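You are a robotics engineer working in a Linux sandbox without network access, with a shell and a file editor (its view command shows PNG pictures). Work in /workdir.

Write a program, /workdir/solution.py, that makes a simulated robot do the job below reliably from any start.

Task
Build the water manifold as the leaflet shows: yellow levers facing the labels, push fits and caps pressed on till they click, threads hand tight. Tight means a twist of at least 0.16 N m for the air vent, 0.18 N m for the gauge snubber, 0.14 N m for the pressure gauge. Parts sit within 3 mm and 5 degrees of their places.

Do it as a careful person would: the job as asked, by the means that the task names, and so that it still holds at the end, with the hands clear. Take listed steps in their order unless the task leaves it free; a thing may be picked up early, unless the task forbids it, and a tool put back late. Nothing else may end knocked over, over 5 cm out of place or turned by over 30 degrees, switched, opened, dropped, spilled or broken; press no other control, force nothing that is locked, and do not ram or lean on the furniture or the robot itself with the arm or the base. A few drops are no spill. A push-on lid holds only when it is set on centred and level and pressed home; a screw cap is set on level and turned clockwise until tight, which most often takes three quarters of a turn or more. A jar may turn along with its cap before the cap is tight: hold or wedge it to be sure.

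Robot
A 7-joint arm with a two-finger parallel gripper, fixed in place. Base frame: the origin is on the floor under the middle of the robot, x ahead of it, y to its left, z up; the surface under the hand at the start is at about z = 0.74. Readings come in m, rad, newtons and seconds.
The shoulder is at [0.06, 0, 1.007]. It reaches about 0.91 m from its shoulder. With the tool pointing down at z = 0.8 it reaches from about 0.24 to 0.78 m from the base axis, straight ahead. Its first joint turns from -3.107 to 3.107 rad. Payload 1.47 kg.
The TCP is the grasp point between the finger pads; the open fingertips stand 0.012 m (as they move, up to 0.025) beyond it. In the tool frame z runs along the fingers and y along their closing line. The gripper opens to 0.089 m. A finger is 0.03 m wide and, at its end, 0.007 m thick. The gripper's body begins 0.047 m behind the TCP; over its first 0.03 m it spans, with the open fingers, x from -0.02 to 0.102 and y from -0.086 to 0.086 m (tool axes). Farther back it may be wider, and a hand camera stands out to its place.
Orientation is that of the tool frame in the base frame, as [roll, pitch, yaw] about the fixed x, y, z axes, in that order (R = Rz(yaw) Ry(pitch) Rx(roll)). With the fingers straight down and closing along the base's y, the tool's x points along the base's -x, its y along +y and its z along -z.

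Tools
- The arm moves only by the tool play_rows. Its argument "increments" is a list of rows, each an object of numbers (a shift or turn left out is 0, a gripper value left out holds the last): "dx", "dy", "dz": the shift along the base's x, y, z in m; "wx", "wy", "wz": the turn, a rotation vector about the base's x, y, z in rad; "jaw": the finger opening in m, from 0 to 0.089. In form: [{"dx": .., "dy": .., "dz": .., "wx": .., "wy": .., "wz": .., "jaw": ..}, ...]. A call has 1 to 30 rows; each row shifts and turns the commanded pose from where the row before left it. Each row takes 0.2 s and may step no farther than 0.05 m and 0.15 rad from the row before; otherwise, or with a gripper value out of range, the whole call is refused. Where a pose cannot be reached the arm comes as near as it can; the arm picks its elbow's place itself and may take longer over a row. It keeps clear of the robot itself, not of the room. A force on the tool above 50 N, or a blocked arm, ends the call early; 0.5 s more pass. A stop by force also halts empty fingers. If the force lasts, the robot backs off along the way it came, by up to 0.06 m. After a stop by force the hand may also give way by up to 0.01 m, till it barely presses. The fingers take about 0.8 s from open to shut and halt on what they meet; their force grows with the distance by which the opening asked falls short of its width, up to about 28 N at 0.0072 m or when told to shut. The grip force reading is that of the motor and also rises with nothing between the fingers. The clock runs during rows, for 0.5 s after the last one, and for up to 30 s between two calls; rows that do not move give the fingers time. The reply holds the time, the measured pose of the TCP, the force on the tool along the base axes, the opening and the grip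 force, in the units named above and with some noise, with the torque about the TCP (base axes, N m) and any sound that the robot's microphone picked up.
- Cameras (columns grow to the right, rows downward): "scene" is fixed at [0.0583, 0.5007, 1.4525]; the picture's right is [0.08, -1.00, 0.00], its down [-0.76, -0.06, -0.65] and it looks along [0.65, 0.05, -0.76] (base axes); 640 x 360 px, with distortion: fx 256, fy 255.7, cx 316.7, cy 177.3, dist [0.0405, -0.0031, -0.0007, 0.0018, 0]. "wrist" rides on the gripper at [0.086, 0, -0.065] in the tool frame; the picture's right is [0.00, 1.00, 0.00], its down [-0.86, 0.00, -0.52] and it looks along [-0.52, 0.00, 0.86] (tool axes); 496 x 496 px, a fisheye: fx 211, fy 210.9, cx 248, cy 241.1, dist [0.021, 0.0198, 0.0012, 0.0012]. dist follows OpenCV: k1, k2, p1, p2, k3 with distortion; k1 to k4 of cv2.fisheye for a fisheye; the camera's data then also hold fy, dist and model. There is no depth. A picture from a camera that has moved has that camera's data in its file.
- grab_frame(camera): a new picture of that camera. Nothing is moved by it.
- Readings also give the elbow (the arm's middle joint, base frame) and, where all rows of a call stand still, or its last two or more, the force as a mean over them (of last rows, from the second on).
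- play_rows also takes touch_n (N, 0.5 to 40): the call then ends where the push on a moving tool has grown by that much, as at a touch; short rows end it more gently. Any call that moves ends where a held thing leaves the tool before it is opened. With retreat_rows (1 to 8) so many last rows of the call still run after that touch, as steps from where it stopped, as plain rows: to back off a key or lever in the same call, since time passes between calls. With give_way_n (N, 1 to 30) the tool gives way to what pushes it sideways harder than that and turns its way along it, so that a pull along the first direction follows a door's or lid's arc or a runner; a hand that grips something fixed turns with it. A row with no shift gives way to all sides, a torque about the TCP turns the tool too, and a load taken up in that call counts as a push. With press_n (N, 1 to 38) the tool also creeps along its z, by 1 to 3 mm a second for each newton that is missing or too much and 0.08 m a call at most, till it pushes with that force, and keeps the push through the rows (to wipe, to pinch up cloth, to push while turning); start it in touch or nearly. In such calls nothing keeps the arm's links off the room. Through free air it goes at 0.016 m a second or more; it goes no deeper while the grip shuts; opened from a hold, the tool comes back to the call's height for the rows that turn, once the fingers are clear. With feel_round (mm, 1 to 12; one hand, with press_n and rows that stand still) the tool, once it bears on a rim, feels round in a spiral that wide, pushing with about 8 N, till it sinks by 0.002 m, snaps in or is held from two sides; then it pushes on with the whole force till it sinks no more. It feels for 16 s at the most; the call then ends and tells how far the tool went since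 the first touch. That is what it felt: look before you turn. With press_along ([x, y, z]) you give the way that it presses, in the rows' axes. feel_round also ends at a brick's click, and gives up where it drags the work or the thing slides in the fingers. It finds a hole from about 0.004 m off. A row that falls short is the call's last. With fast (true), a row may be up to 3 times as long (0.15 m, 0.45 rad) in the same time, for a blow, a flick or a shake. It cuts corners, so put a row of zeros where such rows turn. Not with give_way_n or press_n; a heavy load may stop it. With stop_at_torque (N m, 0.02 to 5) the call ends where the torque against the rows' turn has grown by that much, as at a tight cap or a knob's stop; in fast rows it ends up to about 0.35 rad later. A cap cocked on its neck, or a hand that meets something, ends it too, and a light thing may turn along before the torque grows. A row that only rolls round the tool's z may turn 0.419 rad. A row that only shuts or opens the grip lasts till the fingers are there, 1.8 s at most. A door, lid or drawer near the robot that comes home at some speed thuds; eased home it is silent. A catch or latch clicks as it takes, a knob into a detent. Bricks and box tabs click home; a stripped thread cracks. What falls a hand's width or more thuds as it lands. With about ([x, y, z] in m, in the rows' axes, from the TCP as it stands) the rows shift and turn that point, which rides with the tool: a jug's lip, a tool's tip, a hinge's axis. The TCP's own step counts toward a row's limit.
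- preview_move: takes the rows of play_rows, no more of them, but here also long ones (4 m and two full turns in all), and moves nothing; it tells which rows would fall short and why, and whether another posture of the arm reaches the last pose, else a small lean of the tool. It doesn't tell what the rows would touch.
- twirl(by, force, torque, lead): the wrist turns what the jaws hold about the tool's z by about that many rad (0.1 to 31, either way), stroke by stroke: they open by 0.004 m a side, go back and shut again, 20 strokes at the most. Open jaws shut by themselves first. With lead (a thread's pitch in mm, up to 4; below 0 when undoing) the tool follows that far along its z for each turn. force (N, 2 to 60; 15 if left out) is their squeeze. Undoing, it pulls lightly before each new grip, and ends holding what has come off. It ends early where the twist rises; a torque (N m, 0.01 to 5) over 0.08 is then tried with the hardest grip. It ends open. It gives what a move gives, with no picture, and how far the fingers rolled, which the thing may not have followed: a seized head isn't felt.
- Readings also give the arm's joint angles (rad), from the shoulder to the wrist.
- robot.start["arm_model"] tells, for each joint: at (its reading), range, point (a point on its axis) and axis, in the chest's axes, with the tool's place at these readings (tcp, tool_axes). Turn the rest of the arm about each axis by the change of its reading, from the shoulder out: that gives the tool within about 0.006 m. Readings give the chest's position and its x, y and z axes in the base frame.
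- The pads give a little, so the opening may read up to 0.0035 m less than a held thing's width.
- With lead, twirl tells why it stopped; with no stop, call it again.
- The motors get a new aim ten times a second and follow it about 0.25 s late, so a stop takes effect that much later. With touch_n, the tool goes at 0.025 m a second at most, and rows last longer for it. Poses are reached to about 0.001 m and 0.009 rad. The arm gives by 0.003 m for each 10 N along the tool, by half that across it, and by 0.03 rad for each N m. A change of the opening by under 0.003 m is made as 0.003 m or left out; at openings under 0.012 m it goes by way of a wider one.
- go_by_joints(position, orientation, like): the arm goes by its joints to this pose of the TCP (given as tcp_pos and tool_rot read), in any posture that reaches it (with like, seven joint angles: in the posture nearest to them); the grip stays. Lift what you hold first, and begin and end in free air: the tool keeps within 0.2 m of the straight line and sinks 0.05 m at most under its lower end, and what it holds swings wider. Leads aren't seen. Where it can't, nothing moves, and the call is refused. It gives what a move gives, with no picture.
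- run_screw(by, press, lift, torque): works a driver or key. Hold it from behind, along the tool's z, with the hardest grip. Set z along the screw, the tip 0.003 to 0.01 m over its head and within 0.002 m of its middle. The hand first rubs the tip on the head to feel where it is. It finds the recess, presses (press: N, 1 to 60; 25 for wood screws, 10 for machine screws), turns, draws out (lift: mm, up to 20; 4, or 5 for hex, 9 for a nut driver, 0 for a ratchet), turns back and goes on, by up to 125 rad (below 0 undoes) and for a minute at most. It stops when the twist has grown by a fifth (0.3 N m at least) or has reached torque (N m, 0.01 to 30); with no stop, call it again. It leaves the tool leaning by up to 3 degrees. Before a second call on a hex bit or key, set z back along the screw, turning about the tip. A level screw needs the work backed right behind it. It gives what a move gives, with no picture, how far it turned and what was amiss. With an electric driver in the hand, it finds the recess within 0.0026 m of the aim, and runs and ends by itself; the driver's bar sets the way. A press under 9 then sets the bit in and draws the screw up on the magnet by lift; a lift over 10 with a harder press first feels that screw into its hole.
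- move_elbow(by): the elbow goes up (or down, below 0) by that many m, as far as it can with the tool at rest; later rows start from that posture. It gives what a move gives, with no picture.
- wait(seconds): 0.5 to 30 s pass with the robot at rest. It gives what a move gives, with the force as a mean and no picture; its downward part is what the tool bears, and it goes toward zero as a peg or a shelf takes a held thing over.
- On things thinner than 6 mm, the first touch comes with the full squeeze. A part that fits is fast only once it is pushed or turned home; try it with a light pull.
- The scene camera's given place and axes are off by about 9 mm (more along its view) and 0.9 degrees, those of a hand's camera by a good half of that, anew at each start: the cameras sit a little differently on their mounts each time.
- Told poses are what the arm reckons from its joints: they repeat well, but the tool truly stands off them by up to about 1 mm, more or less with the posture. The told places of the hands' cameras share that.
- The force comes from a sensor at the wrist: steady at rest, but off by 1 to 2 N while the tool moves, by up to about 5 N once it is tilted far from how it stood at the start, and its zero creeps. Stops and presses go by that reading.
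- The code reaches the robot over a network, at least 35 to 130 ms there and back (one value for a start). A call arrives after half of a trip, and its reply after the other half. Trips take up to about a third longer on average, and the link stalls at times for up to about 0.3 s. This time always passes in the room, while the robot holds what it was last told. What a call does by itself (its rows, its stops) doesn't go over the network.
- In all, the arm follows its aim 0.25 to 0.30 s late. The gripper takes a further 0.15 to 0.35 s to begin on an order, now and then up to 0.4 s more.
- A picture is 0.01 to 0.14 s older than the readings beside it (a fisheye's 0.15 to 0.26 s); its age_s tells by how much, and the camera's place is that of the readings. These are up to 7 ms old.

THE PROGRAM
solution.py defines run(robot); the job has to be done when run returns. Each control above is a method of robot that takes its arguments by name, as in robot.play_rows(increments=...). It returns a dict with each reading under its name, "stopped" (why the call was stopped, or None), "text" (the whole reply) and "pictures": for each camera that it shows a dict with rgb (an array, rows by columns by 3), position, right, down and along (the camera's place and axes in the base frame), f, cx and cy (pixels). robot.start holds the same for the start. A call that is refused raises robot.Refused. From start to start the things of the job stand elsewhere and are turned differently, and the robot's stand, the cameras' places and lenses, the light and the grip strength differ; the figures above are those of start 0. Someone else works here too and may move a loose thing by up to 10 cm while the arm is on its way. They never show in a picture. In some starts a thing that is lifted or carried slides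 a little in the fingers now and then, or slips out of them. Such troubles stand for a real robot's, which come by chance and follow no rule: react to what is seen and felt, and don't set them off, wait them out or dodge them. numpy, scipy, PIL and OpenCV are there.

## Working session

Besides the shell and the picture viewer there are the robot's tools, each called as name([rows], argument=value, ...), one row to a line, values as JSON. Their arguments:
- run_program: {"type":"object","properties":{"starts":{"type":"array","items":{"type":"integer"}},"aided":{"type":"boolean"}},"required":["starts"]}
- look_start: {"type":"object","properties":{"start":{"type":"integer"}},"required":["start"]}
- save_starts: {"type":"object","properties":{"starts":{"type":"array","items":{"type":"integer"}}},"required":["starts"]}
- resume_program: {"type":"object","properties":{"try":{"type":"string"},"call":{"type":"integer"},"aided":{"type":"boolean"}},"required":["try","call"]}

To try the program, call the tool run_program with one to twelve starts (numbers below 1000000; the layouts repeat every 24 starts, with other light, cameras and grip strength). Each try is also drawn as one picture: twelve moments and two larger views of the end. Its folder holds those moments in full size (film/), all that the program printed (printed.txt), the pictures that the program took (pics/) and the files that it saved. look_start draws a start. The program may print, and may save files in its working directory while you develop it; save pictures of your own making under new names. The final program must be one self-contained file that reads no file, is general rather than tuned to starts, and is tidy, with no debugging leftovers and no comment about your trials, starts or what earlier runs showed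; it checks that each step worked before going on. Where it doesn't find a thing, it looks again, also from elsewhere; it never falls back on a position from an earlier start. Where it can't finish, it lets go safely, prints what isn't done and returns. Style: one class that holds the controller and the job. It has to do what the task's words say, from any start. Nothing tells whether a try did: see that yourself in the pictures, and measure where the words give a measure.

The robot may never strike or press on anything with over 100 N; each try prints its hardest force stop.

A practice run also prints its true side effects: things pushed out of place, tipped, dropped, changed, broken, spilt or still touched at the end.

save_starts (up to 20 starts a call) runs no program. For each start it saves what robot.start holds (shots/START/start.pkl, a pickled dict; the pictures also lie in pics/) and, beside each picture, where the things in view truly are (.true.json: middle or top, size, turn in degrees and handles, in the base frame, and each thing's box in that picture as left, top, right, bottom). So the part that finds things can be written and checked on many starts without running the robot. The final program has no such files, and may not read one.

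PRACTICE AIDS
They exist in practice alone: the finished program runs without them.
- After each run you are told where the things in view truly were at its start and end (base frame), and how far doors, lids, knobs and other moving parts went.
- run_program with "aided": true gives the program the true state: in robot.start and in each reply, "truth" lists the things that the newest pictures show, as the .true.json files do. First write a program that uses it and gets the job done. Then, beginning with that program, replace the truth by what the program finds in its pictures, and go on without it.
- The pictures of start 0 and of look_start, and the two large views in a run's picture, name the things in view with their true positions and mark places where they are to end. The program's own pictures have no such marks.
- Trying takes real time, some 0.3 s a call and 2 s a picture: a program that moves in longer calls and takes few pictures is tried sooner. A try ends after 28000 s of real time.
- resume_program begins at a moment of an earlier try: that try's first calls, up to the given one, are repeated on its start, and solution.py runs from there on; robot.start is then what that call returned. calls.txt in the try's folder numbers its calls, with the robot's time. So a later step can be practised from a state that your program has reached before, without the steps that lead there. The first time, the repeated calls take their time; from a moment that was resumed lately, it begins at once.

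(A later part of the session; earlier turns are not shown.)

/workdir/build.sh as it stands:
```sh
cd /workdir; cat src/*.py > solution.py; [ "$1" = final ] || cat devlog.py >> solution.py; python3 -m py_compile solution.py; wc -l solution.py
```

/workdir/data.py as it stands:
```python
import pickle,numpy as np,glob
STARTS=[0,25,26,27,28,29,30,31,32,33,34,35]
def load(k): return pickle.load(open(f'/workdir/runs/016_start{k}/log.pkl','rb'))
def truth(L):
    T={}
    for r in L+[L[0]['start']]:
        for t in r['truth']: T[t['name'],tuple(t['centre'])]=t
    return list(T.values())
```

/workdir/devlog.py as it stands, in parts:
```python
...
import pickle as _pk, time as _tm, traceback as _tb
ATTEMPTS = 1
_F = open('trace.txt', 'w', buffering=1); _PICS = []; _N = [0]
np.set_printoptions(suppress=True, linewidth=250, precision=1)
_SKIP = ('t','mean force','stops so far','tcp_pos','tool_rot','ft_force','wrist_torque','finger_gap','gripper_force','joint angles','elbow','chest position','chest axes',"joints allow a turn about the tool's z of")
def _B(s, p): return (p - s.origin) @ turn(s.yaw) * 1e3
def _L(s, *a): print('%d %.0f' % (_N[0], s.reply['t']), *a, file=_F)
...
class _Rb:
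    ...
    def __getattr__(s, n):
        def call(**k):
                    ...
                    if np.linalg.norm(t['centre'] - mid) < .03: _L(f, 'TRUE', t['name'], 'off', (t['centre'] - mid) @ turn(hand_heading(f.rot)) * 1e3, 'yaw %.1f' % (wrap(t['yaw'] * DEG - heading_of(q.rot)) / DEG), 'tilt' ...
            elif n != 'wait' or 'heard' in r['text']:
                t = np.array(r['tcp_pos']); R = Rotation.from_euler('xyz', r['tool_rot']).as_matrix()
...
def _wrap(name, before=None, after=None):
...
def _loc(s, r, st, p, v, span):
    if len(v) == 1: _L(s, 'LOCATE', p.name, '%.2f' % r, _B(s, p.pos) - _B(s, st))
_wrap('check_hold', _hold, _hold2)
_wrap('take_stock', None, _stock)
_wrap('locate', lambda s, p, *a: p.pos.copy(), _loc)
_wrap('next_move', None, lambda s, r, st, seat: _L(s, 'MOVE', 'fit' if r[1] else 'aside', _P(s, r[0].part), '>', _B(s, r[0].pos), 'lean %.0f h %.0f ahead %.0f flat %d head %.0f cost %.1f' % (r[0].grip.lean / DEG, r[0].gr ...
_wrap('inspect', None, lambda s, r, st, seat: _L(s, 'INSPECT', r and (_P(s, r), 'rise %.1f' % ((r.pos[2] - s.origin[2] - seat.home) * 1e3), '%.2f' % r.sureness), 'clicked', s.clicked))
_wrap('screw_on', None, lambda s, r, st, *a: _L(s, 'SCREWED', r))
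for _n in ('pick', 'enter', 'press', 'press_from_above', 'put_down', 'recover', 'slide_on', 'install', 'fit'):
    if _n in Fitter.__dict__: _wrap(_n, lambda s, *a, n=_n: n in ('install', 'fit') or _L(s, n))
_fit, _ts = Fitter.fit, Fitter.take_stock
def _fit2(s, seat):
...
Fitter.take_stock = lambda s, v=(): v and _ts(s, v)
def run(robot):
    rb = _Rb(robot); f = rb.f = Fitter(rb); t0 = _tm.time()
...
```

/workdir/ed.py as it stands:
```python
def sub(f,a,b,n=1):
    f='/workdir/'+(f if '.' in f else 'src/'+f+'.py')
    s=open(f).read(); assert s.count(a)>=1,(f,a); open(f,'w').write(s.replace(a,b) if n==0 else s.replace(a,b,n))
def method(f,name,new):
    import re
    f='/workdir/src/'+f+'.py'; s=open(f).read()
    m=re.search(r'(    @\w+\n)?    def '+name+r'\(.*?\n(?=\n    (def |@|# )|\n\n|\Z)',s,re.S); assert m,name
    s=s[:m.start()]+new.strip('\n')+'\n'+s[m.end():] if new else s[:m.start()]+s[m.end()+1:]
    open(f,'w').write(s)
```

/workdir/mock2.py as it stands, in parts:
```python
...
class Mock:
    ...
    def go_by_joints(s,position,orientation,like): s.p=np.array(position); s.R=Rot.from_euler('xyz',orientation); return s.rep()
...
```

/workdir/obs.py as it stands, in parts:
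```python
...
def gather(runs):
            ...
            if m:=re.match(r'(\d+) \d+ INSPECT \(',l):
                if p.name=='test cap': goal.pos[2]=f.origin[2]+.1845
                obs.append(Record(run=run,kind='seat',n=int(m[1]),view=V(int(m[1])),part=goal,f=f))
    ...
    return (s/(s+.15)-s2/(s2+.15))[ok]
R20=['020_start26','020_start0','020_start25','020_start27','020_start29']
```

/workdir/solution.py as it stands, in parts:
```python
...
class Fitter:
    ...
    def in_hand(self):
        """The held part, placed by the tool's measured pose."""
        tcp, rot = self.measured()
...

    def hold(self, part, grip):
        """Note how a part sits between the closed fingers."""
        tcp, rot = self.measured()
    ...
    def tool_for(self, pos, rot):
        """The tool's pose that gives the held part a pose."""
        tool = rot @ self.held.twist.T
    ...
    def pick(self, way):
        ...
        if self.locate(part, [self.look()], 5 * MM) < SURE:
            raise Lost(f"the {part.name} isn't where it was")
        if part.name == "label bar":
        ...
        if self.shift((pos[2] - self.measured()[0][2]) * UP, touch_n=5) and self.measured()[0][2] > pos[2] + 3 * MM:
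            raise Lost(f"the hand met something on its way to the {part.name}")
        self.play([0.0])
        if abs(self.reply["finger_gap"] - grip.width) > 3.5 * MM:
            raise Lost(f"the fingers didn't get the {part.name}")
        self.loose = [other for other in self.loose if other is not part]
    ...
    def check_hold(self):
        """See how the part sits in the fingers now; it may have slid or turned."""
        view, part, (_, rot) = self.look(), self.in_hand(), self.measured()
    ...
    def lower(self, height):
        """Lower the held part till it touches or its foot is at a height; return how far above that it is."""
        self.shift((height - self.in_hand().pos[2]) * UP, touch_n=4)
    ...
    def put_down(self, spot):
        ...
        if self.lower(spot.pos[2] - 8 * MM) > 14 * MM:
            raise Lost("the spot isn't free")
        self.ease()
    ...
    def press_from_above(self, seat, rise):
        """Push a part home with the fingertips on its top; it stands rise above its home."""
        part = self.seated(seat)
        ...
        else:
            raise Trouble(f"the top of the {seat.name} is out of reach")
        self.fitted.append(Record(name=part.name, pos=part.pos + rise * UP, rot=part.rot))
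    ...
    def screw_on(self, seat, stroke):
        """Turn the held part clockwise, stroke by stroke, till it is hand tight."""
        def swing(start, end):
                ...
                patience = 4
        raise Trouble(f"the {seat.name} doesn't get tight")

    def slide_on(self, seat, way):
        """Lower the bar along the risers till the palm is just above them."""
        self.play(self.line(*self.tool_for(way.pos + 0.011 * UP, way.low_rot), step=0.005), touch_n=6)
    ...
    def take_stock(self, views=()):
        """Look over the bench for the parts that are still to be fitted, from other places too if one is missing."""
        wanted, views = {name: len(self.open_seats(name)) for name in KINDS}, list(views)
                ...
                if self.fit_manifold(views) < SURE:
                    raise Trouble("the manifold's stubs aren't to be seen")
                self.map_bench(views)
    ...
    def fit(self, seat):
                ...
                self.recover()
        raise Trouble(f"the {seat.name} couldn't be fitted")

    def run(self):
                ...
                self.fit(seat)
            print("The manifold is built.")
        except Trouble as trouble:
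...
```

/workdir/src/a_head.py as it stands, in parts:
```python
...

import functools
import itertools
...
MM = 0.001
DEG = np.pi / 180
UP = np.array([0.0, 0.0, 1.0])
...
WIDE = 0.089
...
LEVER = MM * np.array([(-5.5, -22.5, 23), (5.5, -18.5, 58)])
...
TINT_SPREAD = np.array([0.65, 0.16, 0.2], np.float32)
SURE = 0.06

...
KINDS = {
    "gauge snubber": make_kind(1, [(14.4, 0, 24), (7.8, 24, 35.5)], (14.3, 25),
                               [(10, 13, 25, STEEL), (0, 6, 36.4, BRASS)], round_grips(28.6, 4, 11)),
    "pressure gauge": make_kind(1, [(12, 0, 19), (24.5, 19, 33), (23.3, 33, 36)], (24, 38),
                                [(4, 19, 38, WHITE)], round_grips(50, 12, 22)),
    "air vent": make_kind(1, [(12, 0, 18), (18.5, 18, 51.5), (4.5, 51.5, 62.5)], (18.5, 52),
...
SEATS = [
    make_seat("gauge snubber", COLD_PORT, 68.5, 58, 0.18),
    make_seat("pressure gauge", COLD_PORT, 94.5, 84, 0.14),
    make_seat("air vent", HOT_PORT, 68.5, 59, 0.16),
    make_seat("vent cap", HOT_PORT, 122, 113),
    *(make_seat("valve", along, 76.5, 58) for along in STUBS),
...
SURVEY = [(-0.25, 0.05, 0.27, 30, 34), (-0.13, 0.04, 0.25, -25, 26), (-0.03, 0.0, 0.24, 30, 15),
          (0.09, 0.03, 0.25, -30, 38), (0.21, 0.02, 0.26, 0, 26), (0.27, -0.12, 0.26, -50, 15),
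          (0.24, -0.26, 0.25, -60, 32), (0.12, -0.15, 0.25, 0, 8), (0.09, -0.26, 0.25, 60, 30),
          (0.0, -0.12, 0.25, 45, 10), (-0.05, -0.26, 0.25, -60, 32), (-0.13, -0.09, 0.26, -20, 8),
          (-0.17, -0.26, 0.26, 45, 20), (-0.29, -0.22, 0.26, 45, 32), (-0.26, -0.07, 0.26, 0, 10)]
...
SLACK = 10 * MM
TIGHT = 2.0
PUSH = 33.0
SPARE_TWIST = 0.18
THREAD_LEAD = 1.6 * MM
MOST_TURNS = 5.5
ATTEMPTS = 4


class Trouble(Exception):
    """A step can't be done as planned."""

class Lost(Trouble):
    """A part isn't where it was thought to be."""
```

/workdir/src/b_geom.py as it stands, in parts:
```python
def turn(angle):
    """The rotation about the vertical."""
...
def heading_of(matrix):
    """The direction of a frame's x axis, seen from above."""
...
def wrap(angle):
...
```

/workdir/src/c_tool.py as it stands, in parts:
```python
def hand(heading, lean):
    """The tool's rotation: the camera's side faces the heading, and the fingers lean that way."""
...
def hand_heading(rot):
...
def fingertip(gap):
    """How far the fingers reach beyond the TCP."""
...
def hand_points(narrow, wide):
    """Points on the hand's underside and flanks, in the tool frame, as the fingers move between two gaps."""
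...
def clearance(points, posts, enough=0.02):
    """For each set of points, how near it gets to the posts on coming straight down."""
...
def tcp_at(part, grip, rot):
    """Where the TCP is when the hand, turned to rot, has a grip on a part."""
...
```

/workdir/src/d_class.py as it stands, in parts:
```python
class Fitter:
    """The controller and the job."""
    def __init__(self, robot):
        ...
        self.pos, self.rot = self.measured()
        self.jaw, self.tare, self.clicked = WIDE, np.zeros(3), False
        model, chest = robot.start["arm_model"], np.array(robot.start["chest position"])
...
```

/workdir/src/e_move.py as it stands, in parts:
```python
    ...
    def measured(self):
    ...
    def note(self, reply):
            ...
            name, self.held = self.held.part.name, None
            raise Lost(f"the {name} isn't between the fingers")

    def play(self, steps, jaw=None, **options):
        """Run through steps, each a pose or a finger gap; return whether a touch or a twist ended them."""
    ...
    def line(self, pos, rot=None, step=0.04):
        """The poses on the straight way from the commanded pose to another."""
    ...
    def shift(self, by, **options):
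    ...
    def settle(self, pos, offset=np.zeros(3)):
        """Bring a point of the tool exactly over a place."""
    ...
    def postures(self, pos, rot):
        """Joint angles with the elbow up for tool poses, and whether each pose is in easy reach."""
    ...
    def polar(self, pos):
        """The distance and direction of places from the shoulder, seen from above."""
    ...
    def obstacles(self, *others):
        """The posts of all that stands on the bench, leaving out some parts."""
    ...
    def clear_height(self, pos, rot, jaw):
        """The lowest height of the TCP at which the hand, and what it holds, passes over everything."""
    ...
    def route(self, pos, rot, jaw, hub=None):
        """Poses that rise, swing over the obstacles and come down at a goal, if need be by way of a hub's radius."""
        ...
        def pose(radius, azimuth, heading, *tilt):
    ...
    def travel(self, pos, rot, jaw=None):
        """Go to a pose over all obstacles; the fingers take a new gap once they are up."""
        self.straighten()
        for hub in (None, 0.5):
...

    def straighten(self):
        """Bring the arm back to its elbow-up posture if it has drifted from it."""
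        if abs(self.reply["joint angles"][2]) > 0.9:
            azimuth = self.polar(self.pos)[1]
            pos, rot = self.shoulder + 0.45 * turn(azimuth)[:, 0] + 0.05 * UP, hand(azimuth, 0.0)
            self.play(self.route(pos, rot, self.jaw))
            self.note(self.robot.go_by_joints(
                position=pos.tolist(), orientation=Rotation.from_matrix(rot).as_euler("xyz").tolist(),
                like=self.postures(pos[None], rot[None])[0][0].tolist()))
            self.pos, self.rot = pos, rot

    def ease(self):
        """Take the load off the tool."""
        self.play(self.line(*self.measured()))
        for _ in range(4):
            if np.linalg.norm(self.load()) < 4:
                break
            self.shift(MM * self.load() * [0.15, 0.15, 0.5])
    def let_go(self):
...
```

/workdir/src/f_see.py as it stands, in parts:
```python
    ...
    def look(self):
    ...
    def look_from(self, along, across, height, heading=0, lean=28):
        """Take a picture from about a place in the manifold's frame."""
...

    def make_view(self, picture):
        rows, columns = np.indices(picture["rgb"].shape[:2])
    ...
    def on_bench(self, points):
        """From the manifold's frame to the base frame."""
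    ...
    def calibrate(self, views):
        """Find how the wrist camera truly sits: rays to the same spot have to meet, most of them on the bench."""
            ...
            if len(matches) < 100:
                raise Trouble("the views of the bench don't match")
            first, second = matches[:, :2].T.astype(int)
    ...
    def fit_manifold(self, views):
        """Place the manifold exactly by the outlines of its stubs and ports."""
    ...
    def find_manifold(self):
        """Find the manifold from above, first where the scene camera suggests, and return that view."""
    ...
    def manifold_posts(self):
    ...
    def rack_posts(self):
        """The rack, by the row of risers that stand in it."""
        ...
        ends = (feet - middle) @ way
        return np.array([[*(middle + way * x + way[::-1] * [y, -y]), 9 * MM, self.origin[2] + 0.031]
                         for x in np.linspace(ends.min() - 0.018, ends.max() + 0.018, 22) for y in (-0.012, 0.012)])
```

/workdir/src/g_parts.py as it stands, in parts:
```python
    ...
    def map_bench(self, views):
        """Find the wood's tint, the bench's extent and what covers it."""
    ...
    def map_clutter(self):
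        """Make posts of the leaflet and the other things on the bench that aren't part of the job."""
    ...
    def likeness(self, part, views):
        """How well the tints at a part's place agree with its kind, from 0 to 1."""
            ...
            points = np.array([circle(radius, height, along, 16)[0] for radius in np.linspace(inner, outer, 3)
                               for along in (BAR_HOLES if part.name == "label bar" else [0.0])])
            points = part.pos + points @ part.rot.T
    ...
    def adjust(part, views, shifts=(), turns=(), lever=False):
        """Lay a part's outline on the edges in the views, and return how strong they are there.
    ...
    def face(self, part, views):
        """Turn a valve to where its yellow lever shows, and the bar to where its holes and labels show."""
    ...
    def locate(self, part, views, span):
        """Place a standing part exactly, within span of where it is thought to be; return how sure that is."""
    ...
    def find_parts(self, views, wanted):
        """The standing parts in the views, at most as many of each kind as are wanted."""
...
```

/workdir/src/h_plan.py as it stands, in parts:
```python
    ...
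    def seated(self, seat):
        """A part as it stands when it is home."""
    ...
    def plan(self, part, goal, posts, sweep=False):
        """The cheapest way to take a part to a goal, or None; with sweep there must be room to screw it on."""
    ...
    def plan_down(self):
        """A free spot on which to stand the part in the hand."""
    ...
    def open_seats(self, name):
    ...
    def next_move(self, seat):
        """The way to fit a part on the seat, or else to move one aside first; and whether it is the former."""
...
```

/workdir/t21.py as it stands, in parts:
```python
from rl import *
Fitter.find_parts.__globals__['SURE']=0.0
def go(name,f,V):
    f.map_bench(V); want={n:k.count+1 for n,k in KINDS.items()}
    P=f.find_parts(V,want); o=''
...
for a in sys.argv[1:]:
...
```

```bash
cd /workdir && cat > t32.py <<'E'
from obs import *
import copy
f0=None; res={}
for run in R20:
  for x in gather([run]):
    if x.kind!='seat': continue
    f=x.f; u=((x.part.pos-f.origin)@turn(f.yaw))[0]
    def sc(seat):
        p=f.seated(seat)
        for span in (12*MM,3*MM): s=f.adjust(p,[x.view],[span*UP,2*MM*p.rot[:,0]])
        return s,f.likeness(p,[x.view])
    k=[i for i,s in enumerate(SEATS) if s.name==x.part.name and abs(s.along-u)<.005][0]
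    if not (x.part.name=='test cap' and run!='020_start26' or x.part.name=='test cap' and k>15): res.setdefault(x.part.name.split()[-1]+str(k<4 and k)+' pos',[]).append(sc(SEATS[k]))
    for s in SEATS[k+1:]:
        if abs(s.along-u)<.06 and (s.home<=x.part.pos[2]-.74+KINDS[x.part.name].height+.001) and (x.part.name!='label bar' or s.along>-.06 and s.along<0): res.setdefault(s.name.split()[-1]+str(SEATS.index(s)<4 and SEATS.index(s))+' neg',[]).append(sc(s))
for k in sorted(res):
    a=np.array(res[k]); fn=np.min if 'pos' in k else np.max; print(k,len(a),fn(a,0).round(2),fn(a.prod(1)).round(3))
E
python3 t32.py
```

```text
barFalse neg 5 [0.16 0.33] 0.051
barFalse pos 2 [0.36 0.5 ] 0.181
cap3 neg 5 [0.08 0.11] 0.008
cap3 pos 5 [0.39 0.55] 0.216
capFalse neg 24 [0.15 0.6 ] 0.032
capFalse pos 1 [0.34 0.91] 0.31
gauge1 neg 5 [0.03 0.73] 0.007
gauge1 pos 5 [0.3  0.89] 0.282
riserFalse neg 66 [0.1  0.17] 0.006
riserFalse pos 7 [0.27 0.45] 0.127
snubber0 pos 5 [0.26 0.76] 0.204
valveFalse neg 19 [0.08 0.23] 0.017
valveFalse pos 23 [0.26 0.54] 0.159
vent2 pos 5 [0.18 0.85] 0.156
```

```bash
cd /workdir && cp -r src src_020 && cat > src/i_job.py <<'E'

    # ---- Handling parts ----

    def in_hand(self):
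        """The held part, placed by the tool's measured pose."""
        tcp, rot = self.measured()
        part = self.held.part
        part.pos, part.rot = tcp + rot @ self.held.offset, rot @ self.held.twist
        return part

    def hold(self, part, grip):
        """Note how a part sits between the closed fingers."""
        tcp, rot = self.measured()
        offset, twist = (part.pos - tcp) @ rot, rot.T @ part.rot
        offset[1] = -(twist @ grip.centre)[1]
        self.held = Record(part=part, grip=grip, offset=offset, twist=twist)

    def tool_for(self, pos, rot):
        """The tool's pose that gives the held part a pose."""
        tool = rot @ self.held.twist.T
        return pos - tool @ self.held.offset, tool

    def hover(self, pos, rot):
        self.travel(np.r_[pos[:2], max(pos[2] + 0.05, self.clear_height(pos, rot, WIDE))], rot, WIDE)

    def unmoved(self, part, views, slack):
        """Whether some views show a part where it is thought to be."""
        twin = Record(**vars(part))
        if self.locate(twin, views, 6 * MM) < SURE:
            return False
        self.face(twin, views)
        return (np.linalg.norm(twin.pos - part.pos) < slack
                and abs(wrap(heading_of(twin.rot) - heading_of(part.rot))) < (8 if part.name == "valve" else 1.5) * DEG)

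    def grasp(self, part, grip, rot):
        """From above a part, go down and close the fingers on it."""
        pos, gap = tcp_at(part, grip, rot), grip.width + SLACK
        above = np.r_[pos[:2], min(self.pos[2], self.clear_height(pos, rot, gap) - 0.01)]
        self.play(self.line(above, rot) + [gap], gap)
        self.settle(pos)
        if self.shift((pos[2] - self.measured()[0][2]) * UP, touch_n=5) and self.measured()[0][2] > pos[2] + 3 * MM:
            raise Trouble(f"the hand met something on its way to the {part.name}")
        self.play([0.0])
        if abs(self.reply["finger_gap"] - grip.width) > 3.5 * MM:
            raise Trouble(f"the fingers didn't get the {part.name}")
        self.hold(part, grip)

    def pick(self, way):
        """Make sure that a part is still there, in doubt from several sides, and take it."""
        part, rot = way.part, hand(way.heading, way.grip.lean)
        self.hover(tcp_at(part, way.grip, rot), rot)
        if not self.unmoved(part, [self.look()], 2.5 * MM):
            if not self.unmoved(part, self.look_round(part.pos + KINDS[part.name].height * UP), 1.5 * MM):
                raise Trouble(f"the {part.name} isn't where it was")
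            self.hover(tcp_at(part, way.grip, rot), rot)
        self.grasp(part, way.grip, rot)
        self.loose = [other for other in self.loose if other is not part]
        self.held.origin = Record(**vars(part))
        self.play(self.line(self.pos + 0.028 * UP, step=0.01))

    def check_hold(self):
        """See how the part sits in the fingers now; it may have slid or turned."""
        self.look()
        self.tare = np.array(self.reply["ft_force"])

    def lower(self, height):
        """Lower the held part till it touches or its foot is at a height; return how far above that it is."""
        self.shift((height - self.in_hand().pos[2]) * UP, touch_n=4)
        return self.in_hand().pos[2] - height

    def bring(self, pos, rot, height):
        """Carry the held part to some height above a place, lower it gently and line it up just above that place."""
        self.travel(*self.tool_for(pos + height * UP, rot))
        self.check_hold()
        self.play(self.line(*self.tool_for(pos + height * UP, rot)))
        if self.lower(pos[2] + 4 * MM) > 2 * MM:
            self.shift(4 * MM * UP)
        self.settle(pos, self.held.offset)

    def put_down(self, spot):
        """Stand the held part on the bench or in its rack."""
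        if KINDS[spot.name].foot:
            self.enter(np.r_[spot.pos[:2], self.origin[2] + RACK_TOP], spot.rot, RACK_TOP - KINDS[spot.name].foot)
        else:
            self.bring(spot.pos, spot.rot, 0.066)
        if self.lower(spot.pos[2] - 10 * MM) > 25 * MM:
            self.clutter = np.vstack([self.clutter, [*spot.pos[:2], 0.02, self.in_hand().pos[2]]])
            raise Trouble("the spot isn't free")
        self.ease()
        part = self.in_hand()
        part.pos[2], part.rot = spot.pos[2], turn(heading_of(part.rot))
        self.let_go()
        self.loose.append(part)

    # ---- Fitting ----

    def press(self, depth, force=PUSH):
        """Push straight down in steps, till a click, the force, or depth is passed; then ease off."""
        start = self.measured()[0]
        for _ in range(25):
            load, moved = self.load(), self.measured()[0] - start
            if self.clicked or load[2] > force or moved[2] < -depth:
                break
            aside = np.clip(0.3 * MM * load[:2] - 0.3 * moved[:2], -2 * MM, 2 * MM)
            self.shift(np.r_[aside, -MM * np.clip((force + 3 - load[2]) / 3, 1.5, 4)])
        self.ease()

    def enter(self, mouth, rot, depth):
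        """Start the held part into or onto a mouth; where it lands on the rim, lift it and try close by."""
        self.bring(mouth, rot, 0.03)
        self.clicked, level, heights = False, self.measured()[0][2], {}
        for _ in PROBES:
            rim, best = max([mouth[2], *heights.values()]), min(heights, key=heights.get, default=None)
            probe = best if heights and heights[best] < rim - BITE else PROBES[len(heights)]
            if heights:
                self.shift((level - self.measured()[0][2]) * UP)
                self.settle(mouth + turn(hand_heading(self.rot)) @ [*probe, 0], self.held.offset)
            left = self.lower(mouth[2] - depth)
            if left > depth - BITE - MM:
                self.press(left, 7)
            heights[probe] = self.in_hand().pos[2]
            if self.clicked or heights[probe] < rim - BITE:
                return
            level = max(level, self.measured()[0][2] + 3 * MM)
        raise Trouble(f"the {self.held.part.name} doesn't go on")

    def press_from_above(self, seat, rise):
        """Push a part home with the fingertips on its top; it stands rise above its home."""
        top = self.seated(seat).pos + (KINDS[seat.name].height + rise) * UP
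        gap = {"valve": 14 * MM, "label bar": 22 * MM}.get(seat.name, 0.0)
        posts = self.obstacles(self.fitted[-1])
        posts = posts[np.linalg.norm(posts[:, :2] - top[:2], axis=1) > 0.01]
        for lean, heading in itertools.product(np.array([25, 38, 12]) * DEG, np.array([90, 75, 105, 60, 120]) * DEG):
            rot = hand(self.yaw + heading, lean)
            pos = top - rot @ [-14 * MM, 0, fingertip(gap)]
            if self.has_room(pos, rot, gap, posts):
                break
        else:
            raise Trouble(f"the top of the {seat.name} is out of reach")
        self.travel(pos + 0.012 * UP, rot, gap)
        self.settle(pos)
        self.tare, self.clicked = np.array(self.reply["ft_force"]), False
        touched = self.shift(-(0.018 + rise) * UP, touch_n=5)
        self.press(self.measured()[0][2] - pos[2] + rise + 8 * MM)
        self.shift(0.02 * UP)
        if not touched:
            raise Trouble(f"the {seat.name} can't be felt on its seat")

    def screw_on(self, seat, stroke):
        """Turn the held part clockwise, stroke by stroke, till it is hand tight."""
        def swing(start, end):
            angles = np.linspace(start, end, int(abs(end - start) / 0.13) + 2)[1:]
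            sinks = THREAD_LEAD * (done + np.maximum(angles, start)) / (2 * np.pi)
            return [(centre + turn(-angle) @ (pos - centre) - sink * UP, turn(-angle) @ rot)
                    for angle, sink in zip(angles, sinks)]

        centre, held, (pos, rot) = self.in_hand().pos, self.held, self.measured()
        idle, done, angle, patience, hard_steps = self.reply["wrist_torque"][2], 0.0, 0.0, 0, 0
        while done + angle < MOST_TURNS * 2 * np.pi:
            if angle > stroke - 2 * DEG:
                self.held = None
                self.play([held.grip.width + SLACK, *swing(angle, 0.0), 0.0])
                self.held, done, angle = held, done + angle, 0.0
            if patience:
                self.play(swing(angle, angle + 3 * DEG))
                angle, patience = angle + 3 * DEG, patience - 1
            else:
                patience = 6 * self.play(swing(angle, stroke), stop_at_torque=0.2)
                angle = wrap(hand_heading(rot) - hand_heading(self.rot))
            twist = self.reply["wrist_torque"][2] - idle
            hard_steps += twist > seat.twist + SPARE_TWIST / 2
            if twist > seat.twist + SPARE_TWIST or hard_steps > 8:
                self.ease()
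                return done + angle
            if twist > 0.16:
                patience = 4
        raise Trouble(f"the {seat.name} doesn't get tight")

    def screw_again(self, seat, part):
        """Take hold of a part that sits loosely on its thread, and screw it on."""
        way = self.plan(part, part, self.obstacles(self.fitted[-1]), sweep=True)
        if not way:
            raise Trouble(f"the {seat.name} is out of reach")
        rot = hand(way.heading + heading_of(way.rot) - heading_of(part.rot), way.grip.lean)
        self.hover(tcp_at(part, way.grip, rot), rot)
        self.tare = np.array(self.reply["ft_force"])
        self.grasp(part, way.grip, rot)
        self.screw_on(seat, way.stroke)
        self.let_go()

    def slide_on(self, way):
        """Lower the bar along the risers till the palm is just above them."""
        self.play(self.line(*self.tool_for(way.pos + 0.011 * UP, way.low_rot), step=0.005), touch_n=6)
        self.ease()

    def pinch_lever(self, along, gap):
        """Close the fingertips on a fitted valve's lever from the front, which turns it to their middle."""
        back, posts = -0.016 * turn(self.yaw)[:, 1], self.obstacles()
        for lean in np.array([45, 52, 38, 60]) * DEG:
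            rot = hand(self.yaw + np.pi / 2, lean)
            pos = self.on_bench([along, -15 * MM, 103 * MM]) - rot @ [15 * MM, 0, fingertip(0.011)]
            high = posts[posts[:, 3] > self.origin[2] + 0.14]
            if self.has_room(pos + back, rot, gap, posts) and self.has_room(pos, rot, gap, high):
                break
        else:
            raise Trouble("a lever is out of reach")
        self.travel(pos + back, rot, gap)
        self.settle(pos + back)
        self.shift((pos[2] - self.measured()[0][2]) * UP - back, touch_n=6)
        self.play([0.0])
        self.play([gap])
        self.shift(back)

    def square_lever(self, seat):
        """See to it that the lever of the valve on a seat faces the labels."""
        along = seat.along
        for attempt in range(ATTEMPTS):
            valve = self.inspect(seat)
            askew = wrap(heading_of(valve.rot) - self.yaw)
            if abs(askew) < (2.0 + 0.5 * attempt) * DEG:
                return
            aside = -LEVER[:, 1].mean() * np.sin(askew)
            along -= aside * bool(attempt)
            self.pinch_lever(along, 0.021 + 2 * abs(aside))
        raise Trouble("a lever doesn't stay facing the labels")

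    def inspect(self, seat):
        """The part on a seat as it is seen from the front."""
        part = self.seated(seat)
        view = self.look_from(seat.along, -0.10, seat.home + KINDS[seat.name].height + 0.12, 0)
        for span in (12 * MM, 3 * MM):
            part.sureness = self.adjust(part, [view], [span * UP, 2 * MM * part.rot[:, 0]])
        part.sureness *= self.likeness(part, [view])
        if part.sureness < SURE:
            raise Trouble(f"the {seat.name} isn't to be seen on its seat")
        if part.name == "valve":
            for span in (20 * DEG, 3 * DEG):
                self.adjust(part, [view], turns=[span * UP], lever=True)
        return part

    def install(self, seat, way):
        """Put the held part on its seat, and fasten it as far as the grip can."""
        self.enter(self.on_bench([seat.along, 0, seat.entry]), way.rot, min(seat.entry - seat.home, 0.022))
        if seat.twist:
            self.screw_on(seat, way.stroke)
        elif seat.name == "label bar":
            self.slide_on(way)
        else:
            self.press(self.in_hand().pos[2] - way.pos[2] + 9 * MM)
        self.fast = self.clicked or seat.twist > 0
        self.let_go()
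        self.fitted.append(self.seated(seat, 0.01))

    def finish(self, seat):
        """Check the part that was last put on, and do what it still lacks."""
        part = self.inspect(seat)
        rise = max(0.0, part.pos[2] - self.seated(seat).pos[2])
        if seat.twist and not self.fast:
            self.screw_again(seat, part)
        elif not self.fast and (seat.name != "label bar" or rise > 2 * MM):
            self.press_from_above(seat, rise)
            if not self.clicked and self.inspect(seat).pos[2] > self.seated(seat).pos[2] + 2.5 * MM:
                raise Trouble(f"the {seat.name} doesn't go home")
        self.fast = True
        self.fitted[-1] = self.seated(seat)
        if seat.name == "valve" or "riser" in seat.name:
            self.square_lever(next(other for other in SEATS if (other.name, other.along) == ("valve", seat.along)))

    # ---- The job ----

    def take_stock(self, views=()):
        """Look over the bench for the parts that are still to be fitted, from other places too if one is missing."""
        wanted, views = {name: len(self.open_seats(name)) for name in KINDS}, list(views)
        for aside, turned in ((0.0, 0), (0.04, -35)):
            views += [self.look_from(x + aside, y + aside, z, heading + turned * np.sign(heading or 1), lean)
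                      for x, y, z, heading, lean in SURVEY[::-1 if turned else 1]]
            if not self.chart:
                self.calibrate(views)
                if self.fit_manifold(views) < SURE:
                    raise Trouble("the manifold's stubs aren't to be seen")
                self.map_bench(views)
            self.loose = self.find_parts(views, wanted)
            if len(self.loose) == sum(wanted.values()):
                break

    def get_clear(self):
        """Stand down what is in the hand, or leave it where it is stuck, and lift the hand."""
        self.ease()
        if self.held and not self.shift(0.03 * UP, touch_n=12):
            self.put_down(self.held.origin if "riser" in self.held.part.name else self.plan_down())
        else:
            self.ease()
            self.let_go()
        self.shift(0.08 * UP, touch_n=15)

    def recover(self, step):
        """Get clear after a mishap; unless the step's part is on its seat, look at the bench anew."""
        self.fast &= len(self.fitted) > step
        self.get_clear()
        self.fitted[step:] = [self.seated(SEATS[step], 0.02)]
        try:
            self.inspect(SEATS[step])
        except Trouble:
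            self.fitted.pop()
            self.take_stock()

    def fetch(self, seat):
        """Take a part for a seat, moving others aside first if need be; return the way to fit it."""
        for _ in range(8):
            way, fits = self.next_move(seat)
            self.pick(way)
            if fits:
                return way
            self.put_down(way)
        raise Trouble(f"no {seat.name} can be got at")

    def fit(self, step):
        seat = SEATS[step]
        for attempt in range(ATTEMPTS):
            try:
                if attempt:
                    self.recover(step)
                if len(self.fitted) == step:
                    self.install(seat, self.fetch(seat))
                return self.finish(seat)
            except (Trouble, self.robot.Refused) as trouble:
                print(f"Trouble with the {seat.name}: {trouble}.")
        raise Trouble(f"the {seat.name} couldn't be fitted")

    def run(self):
        step = 0
        try:
            self.take_stock([self.find_manifold()])
            self.fixtures = np.vstack([self.manifold_posts(), self.rack_posts()])
            self.map_clutter()
            for step in range(len(SEATS)):
                self.fit(step)
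            step = len(SEATS)
            for seat in SEATS:
                if seat.name == "valve":
                    self.square_lever(seat)
            print("The manifold is built.")
        except (Trouble, self.robot.Refused) as trouble:
            print(f"Stopped: {trouble}. Not done: {', '.join(seat.name for seat in SEATS[step:]) or 'the last check'}.")
            self.get_clear()
        self.look_from(0, -0.16, 0.34, 0)


def run(robot):
    Fitter(robot).run()
E
python3 - <<'E'
from ed import *
sub('a_head','''ATTEMPTS = 4
''','''ATTEMPTS = 5
RACK_TOP = 31 * MM

# A part has entered once it is this far below the rim. The spots that it tries, ahead and aside, the likeliest first.
BITE = 3.2 * MM
PROBES = sorted(((1.7 * MM * (ahead + aside % 2 / 2), 1.5 * MM * aside) for ahead in range(-5, 6) for aside in range(-2, 3)),
                key=lambda spot: np.hypot(spot[0], 1.8 * spot[1]))[:25]
''')
sub('a_head','''

class Lost(Trouble):
    """A part isn't where it was thought to be."""
''','')
sub('e_move','raise Lost','raise Trouble'); sub('h_plan','raise Lost','raise Trouble')
sub('d_class','self.jaw, self.tare, self.clicked = WIDE, np.zeros(3), False','self.jaw, self.tare, self.clicked, self.fast = WIDE, np.zeros(3), False, False')
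method('h_plan','seated','''
    def seated(self, seat, rise=0.0):
        """A part as it stands when it is home, or some way above that."""
        return Record(name=seat.name, pos=self.on_bench([seat.along, 0, seat.home + rise]), rot=turn(self.yaw))

    def has_room(self, pos, rot, gap, posts):
        """Whether the empty hand reaches a pose and can come down to it between some posts."""
        return (self.postures(pos + [[0, 0, 0], [0, 0, 0.03]], np.array([rot, rot]))[1].all()
                and clearance((pos + hand_points(0.0, gap) @ rot.T)[None], posts)[0] > TIGHT * MM)
''')
method('e_move','straighten','''
    def straighten(self):
        """Bring the arm back to its elbow-up posture if it has drifted far from it."""
        for radius in (0.45, 0.38, 0.55):
            if abs(self.reply["joint angles"][2]) < (1.6 if self.held else 1.15):
                return
            azimuth = self.polar(self.pos)[1]
            pos, rot = self.shoulder + radius * turn(azimuth)[:, 0] + 0.07 * UP, hand(azimuth, 0.0)
            self.play(self.route(pos, rot, self.jaw))
            with contextlib.suppress(self.robot.Refused):
                self.note(self.robot.move_elbow(by=0.3))
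            with contextlib.suppress(self.robot.Refused):
                self.note(self.robot.go_by_joints(
                    position=pos.tolist(), orientation=Rotation.from_matrix(rot).as_euler("xyz").tolist(),
                    like=self.postures(pos[None], rot[None])[0][0].tolist()))
            self.pos, self.rot = self.measured()
''')
sub('a_head','import functools','import contextlib\nimport functools')
sub('f_see','''    def make_view(''','''    def look_round(self, point):
        """Three close views of a point from different sides."""
        along, across, height = (point - self.origin) @ turn(self.yaw)
        return [self.look_from(along + x, across + y, height + 0.16, heading, lean)
                for x, y, heading, lean in ((-0.07, -0.04, -20, 25), (0.0, 0.05, 0, 10), (0.07, -0.04, 20, 25))]

    def make_view(''')
sub('f_see','self.origin[2] + 0.031]','self.origin[2] + RACK_TOP]')
sub('devlog.py','ATTEMPTS = 1\n','')
s=open('devlog.py').read(); i=s.index('_fit, _ts ='); j=s.index('def run(robot)'); open('devlog.py','w').write(s[:i]+s[j:])
sub('devlog.py',"'put_down', 'recover', 'slide_on', 'install', 'fit'):","'put_down', 'recover', 'slide_on', 'install', 'fit', 'pinch_lever', 'screw_again', 'look_round', 'square_lever', 'finish'):")
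sub('devlog.py',"n in ('install', 'fit') or","n in ('install', 'fit', 'square_lever', 'finish') or")
sub('devlog.py',"_wrap('check_hold', _hold, _hold2)","_wrap('check_hold', _hold, _hold2)\n_wrap('enter', lambda s, *a: _N[0], lambda s, r, st, mouth, *a: _L(s, 'ENTERED calls', _N[0] - st, (s.in_hand().pos - mouth) @ turn(hand_heading(s.rot)) * 1e3))")
sub('devlog.py',"'pick', 'enter', ","'pick', ")
sub('devlog.py',"if len(v) == 1: _L","if len(v) <= 3: _L")
sub('devlog.py',"elif n != 'wait'","""elif r.get('truth') and False: pass
            if n == 'grab_frame' and r.get('truth') and not f.held:
                f.levers = {int(round((_B(f, t['centre'])[0] + 103) / 50)): round(wrap(t['yaw'] * DEG - f.yaw) / DEG) for t in r['truth'] if 'valve' in t['name'] and abs(_B(f, t['centre'])[1]) < 8 and abs(_B(f, t['centre'])[0]) < 120}
            if n == 'grab_frame': pass
            elif n != 'wait'""")
sub('devlog.py',"'clicked', s.clicked))","'clicked', s.clicked, sorted(getattr(s, 'levers', {}).items()) if seat.name == 'valve' else ''))")
E
sh build.sh; cat mock2.py | head -60; python3 t21.py 020_start0 020_start25 020_start26 020_start27 020_start29 30 31 33
```

```text
1535 solution.py
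# kinematic mock: perception is replaced by the stored survey's results
import sys,os,pickle,numpy as np
from scipy.spatial.transform import Rotation as Rot
from data import *
k=int(sys.argv[1]); L=load(k); os.makedirs('/tmp/m%d'%k,exist_ok=True); os.chdir('/tmp/m%d'%k)
if os.path.exists('pics.pkl'): os.remove('pics.pkl')
G={}; exec(compile(open('/workdir/solution.py').read(),'/workdir/solution.py','exec'),G); F=G['Fitter']; S={}
class Mock:
    class Refused(Exception): pass
    def __init__(s): s.start=L[0]['start']; s.p=np.array(s.start['tcp_pos']); s.R=Rot.from_euler('xyz',s.start['tool_rot']); s.g=.089; s.t=0; s.T=0; s.worst=1; s.miss=0
    def rep(s,text=''): return {**s.start,'t':s.t,'text':text,'tcp_pos':list(s.p),'tool_rot':list(s.R.as_euler('xyz')),'pictures':{},'finger_gap':s.g,'wrist_torque':[0,0,s.T]}
    def play_rows(s,increments,**k):
        assert 1<=len(increments)<=30; f=S['f']; P=[];R=[]
        for w in increments:
            d=[w.get(a,0) for a in('dx','dy','dz')];r=[w.get(a,0) for a in('wx','wy','wz')]
            assert np.linalg.norm(d)<=.05 and np.linalg.norm(r)<=.15,w
            s.p=s.p+d; s.R=Rot.from_rotvec(r)*s.R; s.t+=.2 if 'touch_n' not in k else max(.2,np.linalg.norm(d)/.025); P.append(s.p);R.append(s.R.as_matrix())
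            if 'jaw' in w: s.g=w['jaw'] or S['w']; s.t+=.8*(len(w)==1)
        ok=f.postures(np.array(P),np.array(R))[1]
        if not ok.all(): print('  unreachable',(~ok).sum(),'of',len(ok),'r',f.polar(np.array(P)[~ok])[0].round(2)[:3],'z',np.array(P)[~ok,2].round(2)[:3],len(f.fitted),f.held and f.held.part.name)
        s.t+=.6; s.T=s.T+.03 if 'stop_at_torque' in k else s.T
        return s.rep('heard: snap' if f.held and len(increments)==1 and not k else '')
    def go_by_joints(s,position,orientation,like): s.p=np.array(position); s.R=Rot.from_euler('xyz',orientation); return s.rep()
    def wait(s,seconds): s.t+=seconds; return s.rep()
    def grab_frame(s,camera): return {'pictures':{camera:L[0]['pictures']['wrist']},'truth':[]}
init=F.__init__
def ini(f,r): init(f,r); S['f']=f
F.__init__=ini
def cal(f,v): f.mount,f.origin,f.yaw=pickle.load(open(f'/workdir/cal/{k}.pkl','rb'))
F.calibrate=cal; F.fit_manifold=lambda f,v:1; mb=F.map_bench
F.map_bench=lambda f,v: mb(f,[f.make_view(r['pictures']['wrist']) for r in L])
F.find_parts=lambda f,v,w: pickle.load(open(f'/workdir/cal/p{k}.pkl','rb'))[1]
F.locate=lambda *a:1; F.adjust=lambda *a,**k:1; pk=F.pick
def pick(f,w): S['w']=w.grip.width; pk(f,w)
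F.pick=pick
m=Mock(); G['run'](m); print('sim time',m.t)
020_start0  gaug 0.21/0.00 pres 0.37/0.07 airv 0.20/0.00 vent 0.31/0.00 valv 0.18/0.03 redr 0.18/0.01 blue 0.20/0.00 labe 0.31/0.00 test 0.30/0.01
020_start25  gaug 0.23/0.00 pres 0.35/0.05 airv 0.21/0.00 vent 0.28/0.00 valv 0.23/0.01 redr 0.18/0.03 blue 0.19/0.00 labe 0.34/0.00 test 0.30/0.04
020_start26  gaug 0.21/0.04 pres 0.36/0.06 airv 0.21/0.00 vent 0.30/0.00 valv 0.21/0.02 redr 0.21/0.00 blue 0.20/0.00 labe 0.31/0.00 test 0.25/0.00
020_start27  gaug 0.18/0.00 pres 0.40/0.07 airv 0.23/0.00 vent 0.35/0.00 valv 0.23/0.01 redr 0.20/0.00 blue 0.19/0.00 labe 0.35/0.00 test 0.22/0.00
020_start29  gaug 0.19/0.00 pres 0.36/0.06 airv 0.24/0.00 vent 0.33/0.00 valv 0.18/0.01 redr 0.21/0.00 blue 0.20/0.00 labe 0.34/0.00 test 0.21/0.05
30  gaug 0.19/0.00 pres 0.39/0.06 airv 0.19/0.00 vent 0.32/0.00 valv 0.18/0.02 redr 0.18/0.00 blue 0.13/0.04 labe 0.29/0.00 test 0.28/0.00
31  gaug 0.14/0.00 pres 0.38/0.06 airv 0.20/0.00 vent 0.33/0.00 valv 0.24/0.02 redr 0.20/0.01 blue 0.20/0.01 labe 0.28/0.00 test 0.24/0.00
33  gaug 0.17/0.00 pres 0.38/0.06 airv 0.19/0.00 vent 0.34/0.00 valv 0.13/0.01 redr 0.20/0.03 blue 0.19/0.05 labe 0.34/0.00 test 0.26/0.00
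```

```bash
cd /workdir && python3 - <<'E'
from ed import *
sub('a_head','SURE = 0.06','SURE = 0.08')
sub('mock2.py','F.locate=lambda *a:1;','F.locate=lambda *a:1; F.likeness=lambda *a:1; F.face=lambda *a:1;')
sub('mock2.py','m=Mock()','''sq=F.square_lever
def square(f,seat): f.pinch_lever(seat.along,.025)
F.square_lever=square
m=Mock()''')
E
sh build.sh; for k in 0 27 29; do python3 mock2.py $k 2>&1 | tail -8 | cut -c1-200; done
```

```text
1535 solution.py
Trouble with the gauge snubber: the gauge snubber doesn't get tight.
Trouble with the gauge snubber: the gauge snubber doesn't get tight.
Trouble with the gauge snubber: the gauge snubber doesn't get tight.
Trouble with the gauge snubber: the gauge snubber doesn't get tight.
Trouble with the gauge snubber: the gauge snubber doesn't get tight.
Stopped: the gauge snubber couldn't be fitted. Not done: gauge snubber, pressure gauge, air vent, vent cap, valve, valve, valve, valve, valve, red riser, red riser, blue riser, blue riser, blue riser,
real 48 s
sim time 2782.1239999997592
Trouble with the gauge snubber: the gauge snubber doesn't get tight.
Trouble with the gauge snubber: the gauge snubber doesn't get tight.
  unreachable 1 of 2 r [0.4] z [0.8] 1 gauge snubber
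  unreachable 1 of 2 r [0.4] z [0.8] 1 None
Trouble with the gauge snubber: the gauge snubber doesn't get tight.
Stopped: the gauge snubber couldn't be fitted. Not done: gauge snubber, pressure gauge, air vent, vent cap, valve, valve, valve, valve, valve, red riser, red riser, blue riser, blue riser, blue riser,
real 34 s
sim time 2506.683999999868
Trouble with the gauge snubber: the gauge snubber doesn't get tight.
Trouble with the gauge snubber: the gauge snubber doesn't get tight.
Trouble with the gauge snubber: the gauge snubber doesn't get tight.
Trouble with the gauge snubber: the gauge snubber doesn't get tight.
Trouble with the gauge snubber: the gauge snubber doesn't get tight.
Stopped: the gauge snubber couldn't be fitted. Not done: gauge snubber, pressure gauge, air vent, vent cap, valve, valve, valve, valve, valve, red riser, red riser, blue riser, blue riser, blue riser,
real 33 s
sim time 2510.0839999998657
```

```bash
cd /workdir && sed -i 's/s.T=s.T+.03 if/s.T=s.T+.1 if/' mock2.py && for k in 0 27 29 31; do python3 mock2.py $k 2>&1 | tail -5 | cut -c1-160; done
```

```text
Trouble with the gauge snubber: the gauge snubber doesn't get tight.
Trouble with the gauge snubber: the gauge snubber doesn't get tight.
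Stopped: the gauge snubber couldn't be fitted. Not done: gauge snubber, pressure gauge, air vent, vent cap, valve, valve, valve, valve, valve, red riser, red ri
real 39 s
sim time 3198.1239999996023
  unreachable 1 of 2 r [0.4] z [0.8] 1 None
Trouble with the gauge snubber: the gauge snubber doesn't get tight.
Stopped: the gauge snubber couldn't be fitted. Not done: gauge snubber, pressure gauge, air vent, vent cap, valve, valve, valve, valve, valve, red riser, red ri
real 36 s
sim time 3066.683999999644
Trouble with the gauge snubber: the gauge snubber doesn't get tight.
Trouble with the gauge snubber: the gauge snubber doesn't get tight.
Stopped: the gauge snubber couldn't be fitted. Not done: gauge snubber, pressure gauge, air vent, vent cap, valve, valve, valve, valve, valve, red riser, red ri
real 35 s
sim time 3070.0839999996456
             ^^^^^^^^^
AttributeError: 'types.SimpleNamespace' object has no attribute 'name'

real 13 s
sim time 69.39200000000025
```

```bash
cd /workdir && grep -n "stop_at_torque" mock2.py | cut -c1-150; tail -12 /tmp/m31/trace.txt | cut -c1-160; grep -m12 -A1 "stop_at" /tmp/m0/trace.txt | cut -c1-140 | head -14
```

```text
21:        s.t+=.6; s.T=s.T+.1 if 'stop_at_torque' in k else s.T
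    self.install(seat, self.fetch(seat))
                       ~~~~~~~~~~^^^^^^
  File "/workdir/solution.py", line 1432, in fetch
    self.put_down(way)
    ~~~~~~~~~~~~~^^^^^
  File "/workdir/solution.py", line 1506, in w
    try: r = fn(s, *a, **k)
             ~~^^^^^^^^^^^^
  File "/workdir/solution.py", line 1200, in put_down
    if KINDS[spot.name].foot:
             ^^^^^^^^^
AttributeError: 'types.SimpleNamespace' object has no attribute 'name'
    62 78.1 13 {'stop_at_torque': 0.2} foot [165.    0.1  57.6] e [0. 0. 0.] F [0. 0. 0.] T 0.1 g 28.6 j3 -0.0 ['']
    63 83.3 15  tcp [167.1  -5.1  90.5] e [0. 0. 0.] F [0. 0. 0.] T 0.1 g 28.6 j3 -0.0 ['']
    64 86.5 13 {'stop_at_torque': 0.2} foot [165.    0.1  57.2] e [0. 0. 0.] F [0. 0. 0.] T 0.2 g 28.6 j3 -0.0 ['']
    65 91.7 15  tcp [167.1  -5.1  90.1] e [0. 0. 0.] F [0. 0. 0.] T 0.2 g 28.6 j3 -0.0 ['']
--
    706 704.1 13 {'stop_at_torque': 0.2} foot [165.   -0.   57.6] e [0. 0. 0.] F [0. 0. 0.] T 0.30000000000000004 g 28.6 j3 -0.0 ['']
    707 709.3 15  tcp [167.1  -5.1  97.5] e [0. 0. 0.] F [0. 0. 0.] T 0.30000000000000004 g 28.6 j3 -0.0 ['']
    708 712.5 13 {'stop_at_torque': 0.2} foot [165.   -0.   57.2] e [0. 0. 0.] F [0. 0. 0.] T 0.4 g 28.6 j3 -0.0 ['']
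    709 717.7 15  tcp [167.1  -5.1  97.1] e [0. 0. 0.] F [0. 0. 0.] T 0.4 g 28.6 j3 -0.0 ['']
--
    1350 1330.8 13 {'stop_at_torque': 0.2} foot [165.   -0.   57.6] e [0. 0. 0.] F [0. 0. 0.] T 0.5 g 28.6 j3 -0.0 ['']
    1351 1336.0 15  tcp [167.1  -5.1  97.5] e [0. 0. 0.] F [0. 0. 0.] T 0.5 g 28.6 j3 -0.0 ['']
    1352 1339.2 13 {'stop_at_torque': 0.2} foot [165.   -0.   57.2] e [0. 0. 0.] F [0. 0. 0.] T 0.6 g 28.6 j3 -0.0 ['']
    1353 1344.4 15  tcp [167.1  -5.1  97.1] e [0. 0. 0.] F [0. 0. 0.] T 0.6 g 28.6 j3 -0.0 ['']
```

```bash
cd /workdir && sed -i 's/s.T=s.T+.1 if/s.T=s.T+.5 if/' mock2.py && python3 - <<'E'
from ed import *
sub('i_job','''        if KINDS[spot.name].foot:
            self.enter(np.r_[spot.pos[:2], self.origin[2] + RACK_TOP], spot.rot, RACK_TOP - KINDS[spot.name].foot)''','''        if foot := KINDS[self.held.part.name].foot:
            self.enter(np.r_[spot.pos[:2], self.origin[2] + RACK_TOP], spot.rot, RACK_TOP - foot)''')
E
sh build.sh; for k in 0 27 29 31; do python3 mock2.py $k 2>&1 | tail -5 | cut -c1-160; done
```

```text
1535 solution.py
  unreachable 2 of 3 r [0.5 0.5] z [0.8 0.8] 18 test cap
  unreachable 2 of 18 r [0.7 0.7] z [0.9 0.9] 20 None
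The manifold is built.
real 57 s
sim time 695.4083679529017
  unreachable 1 of 2 r [0.5] z [0.8] 17 None
  unreachable 2 of 3 r [0.5 0.5] z [0.8 0.8] 17 test cap
The manifold is built.
real 61 s
sim time 719.7323679529038
  unreachable 1 of 3 r [0.4] z [0.8] 17 test cap
  unreachable 1 of 12 r [0.5] z [0.9] 20 None
The manifold is built.
real 61 s
sim time 714.644367952903
  unreachable 1 of 2 r [0.5] z [0.8] 17 None
  unreachable 2 of 3 r [0.5 0.5] z [0.8 0.8] 17 test cap
The manifold is built.
real 63 s
sim time 742.0843679529046
```

```bash
cd /workdir && sed -i "s/len(f.fitted),f.held and f.held.part.name)/len(f.fitted),f.held and f.held.part.name,np.round(f.postures(np.array(P),np.array(R))[0][~ok][0],2).tolist(),round(f.polar(np.array(P)[~ok])[0][0],3))/" mock2.py && python3 mock2.py 27 2>&1 | grep unreach | cut -c1-200 | head; grep -n "def postures" -A22 src_020/e_move.py | diff - <(grep -n "def postures" -A22 src/e_move.py)
```

```text
  unreachable 1 of 2 r [0.4] z [0.8] 0 None [0.06, 0.05, 0.0, 2.78, -0.22, -0.13, 0.15] 0.417
  unreachable 1 of 3 r [0.4] z [0.8] 0 gauge snubber [0.05, 0.05, 0.0, 2.78, -0.22, -0.13, 0.15] 0.417
  unreachable 1 of 12 r [0.5] z [0.9] 12 None [0.69, 0.06, 0.0, 2.58, -0.7, -0.18, 0.53] 0.5
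  unreachable 1 of 15 r [0.5] z [0.9] 13 None [0.62, 0.09, 0.0, 2.55, -0.89, -0.23, 0.64] 0.5
  unreachable 1 of 2 r [0.3] z [0.8] 15 None [0.3, -0.12, 0.0, 3.0, 0.39, -0.18, -0.23] 0.35
  unreachable 1 of 3 r [0.3] z [0.8] 15 test cap [0.3, -0.12, 0.0, 3.0, 0.38, -0.18, -0.23] 0.35
  unreachable 1 of 2 r [0.4] z [0.8] 16 None [1.34, -0.01, 0.0, 2.87, 0.43, -0.16, -0.28] 0.388
  unreachable 1 of 3 r [0.4] z [0.8] 16 test cap [1.34, -0.01, 0.0, 2.87, 0.43, -0.16, -0.28] 0.388
  unreachable 1 of 2 r [0.5] z [0.8] 17 None [0.17, 0.16, 0.0, 2.59, -0.84, -0.05, 0.76] 0.455
  unreachable 2 of 3 r [0.5 0.5] z [0.8 0.8] 17 test cap [0.44, 0.19, 0.0, 2.62, 0.58, -0.13, -0.41] 0.455
```

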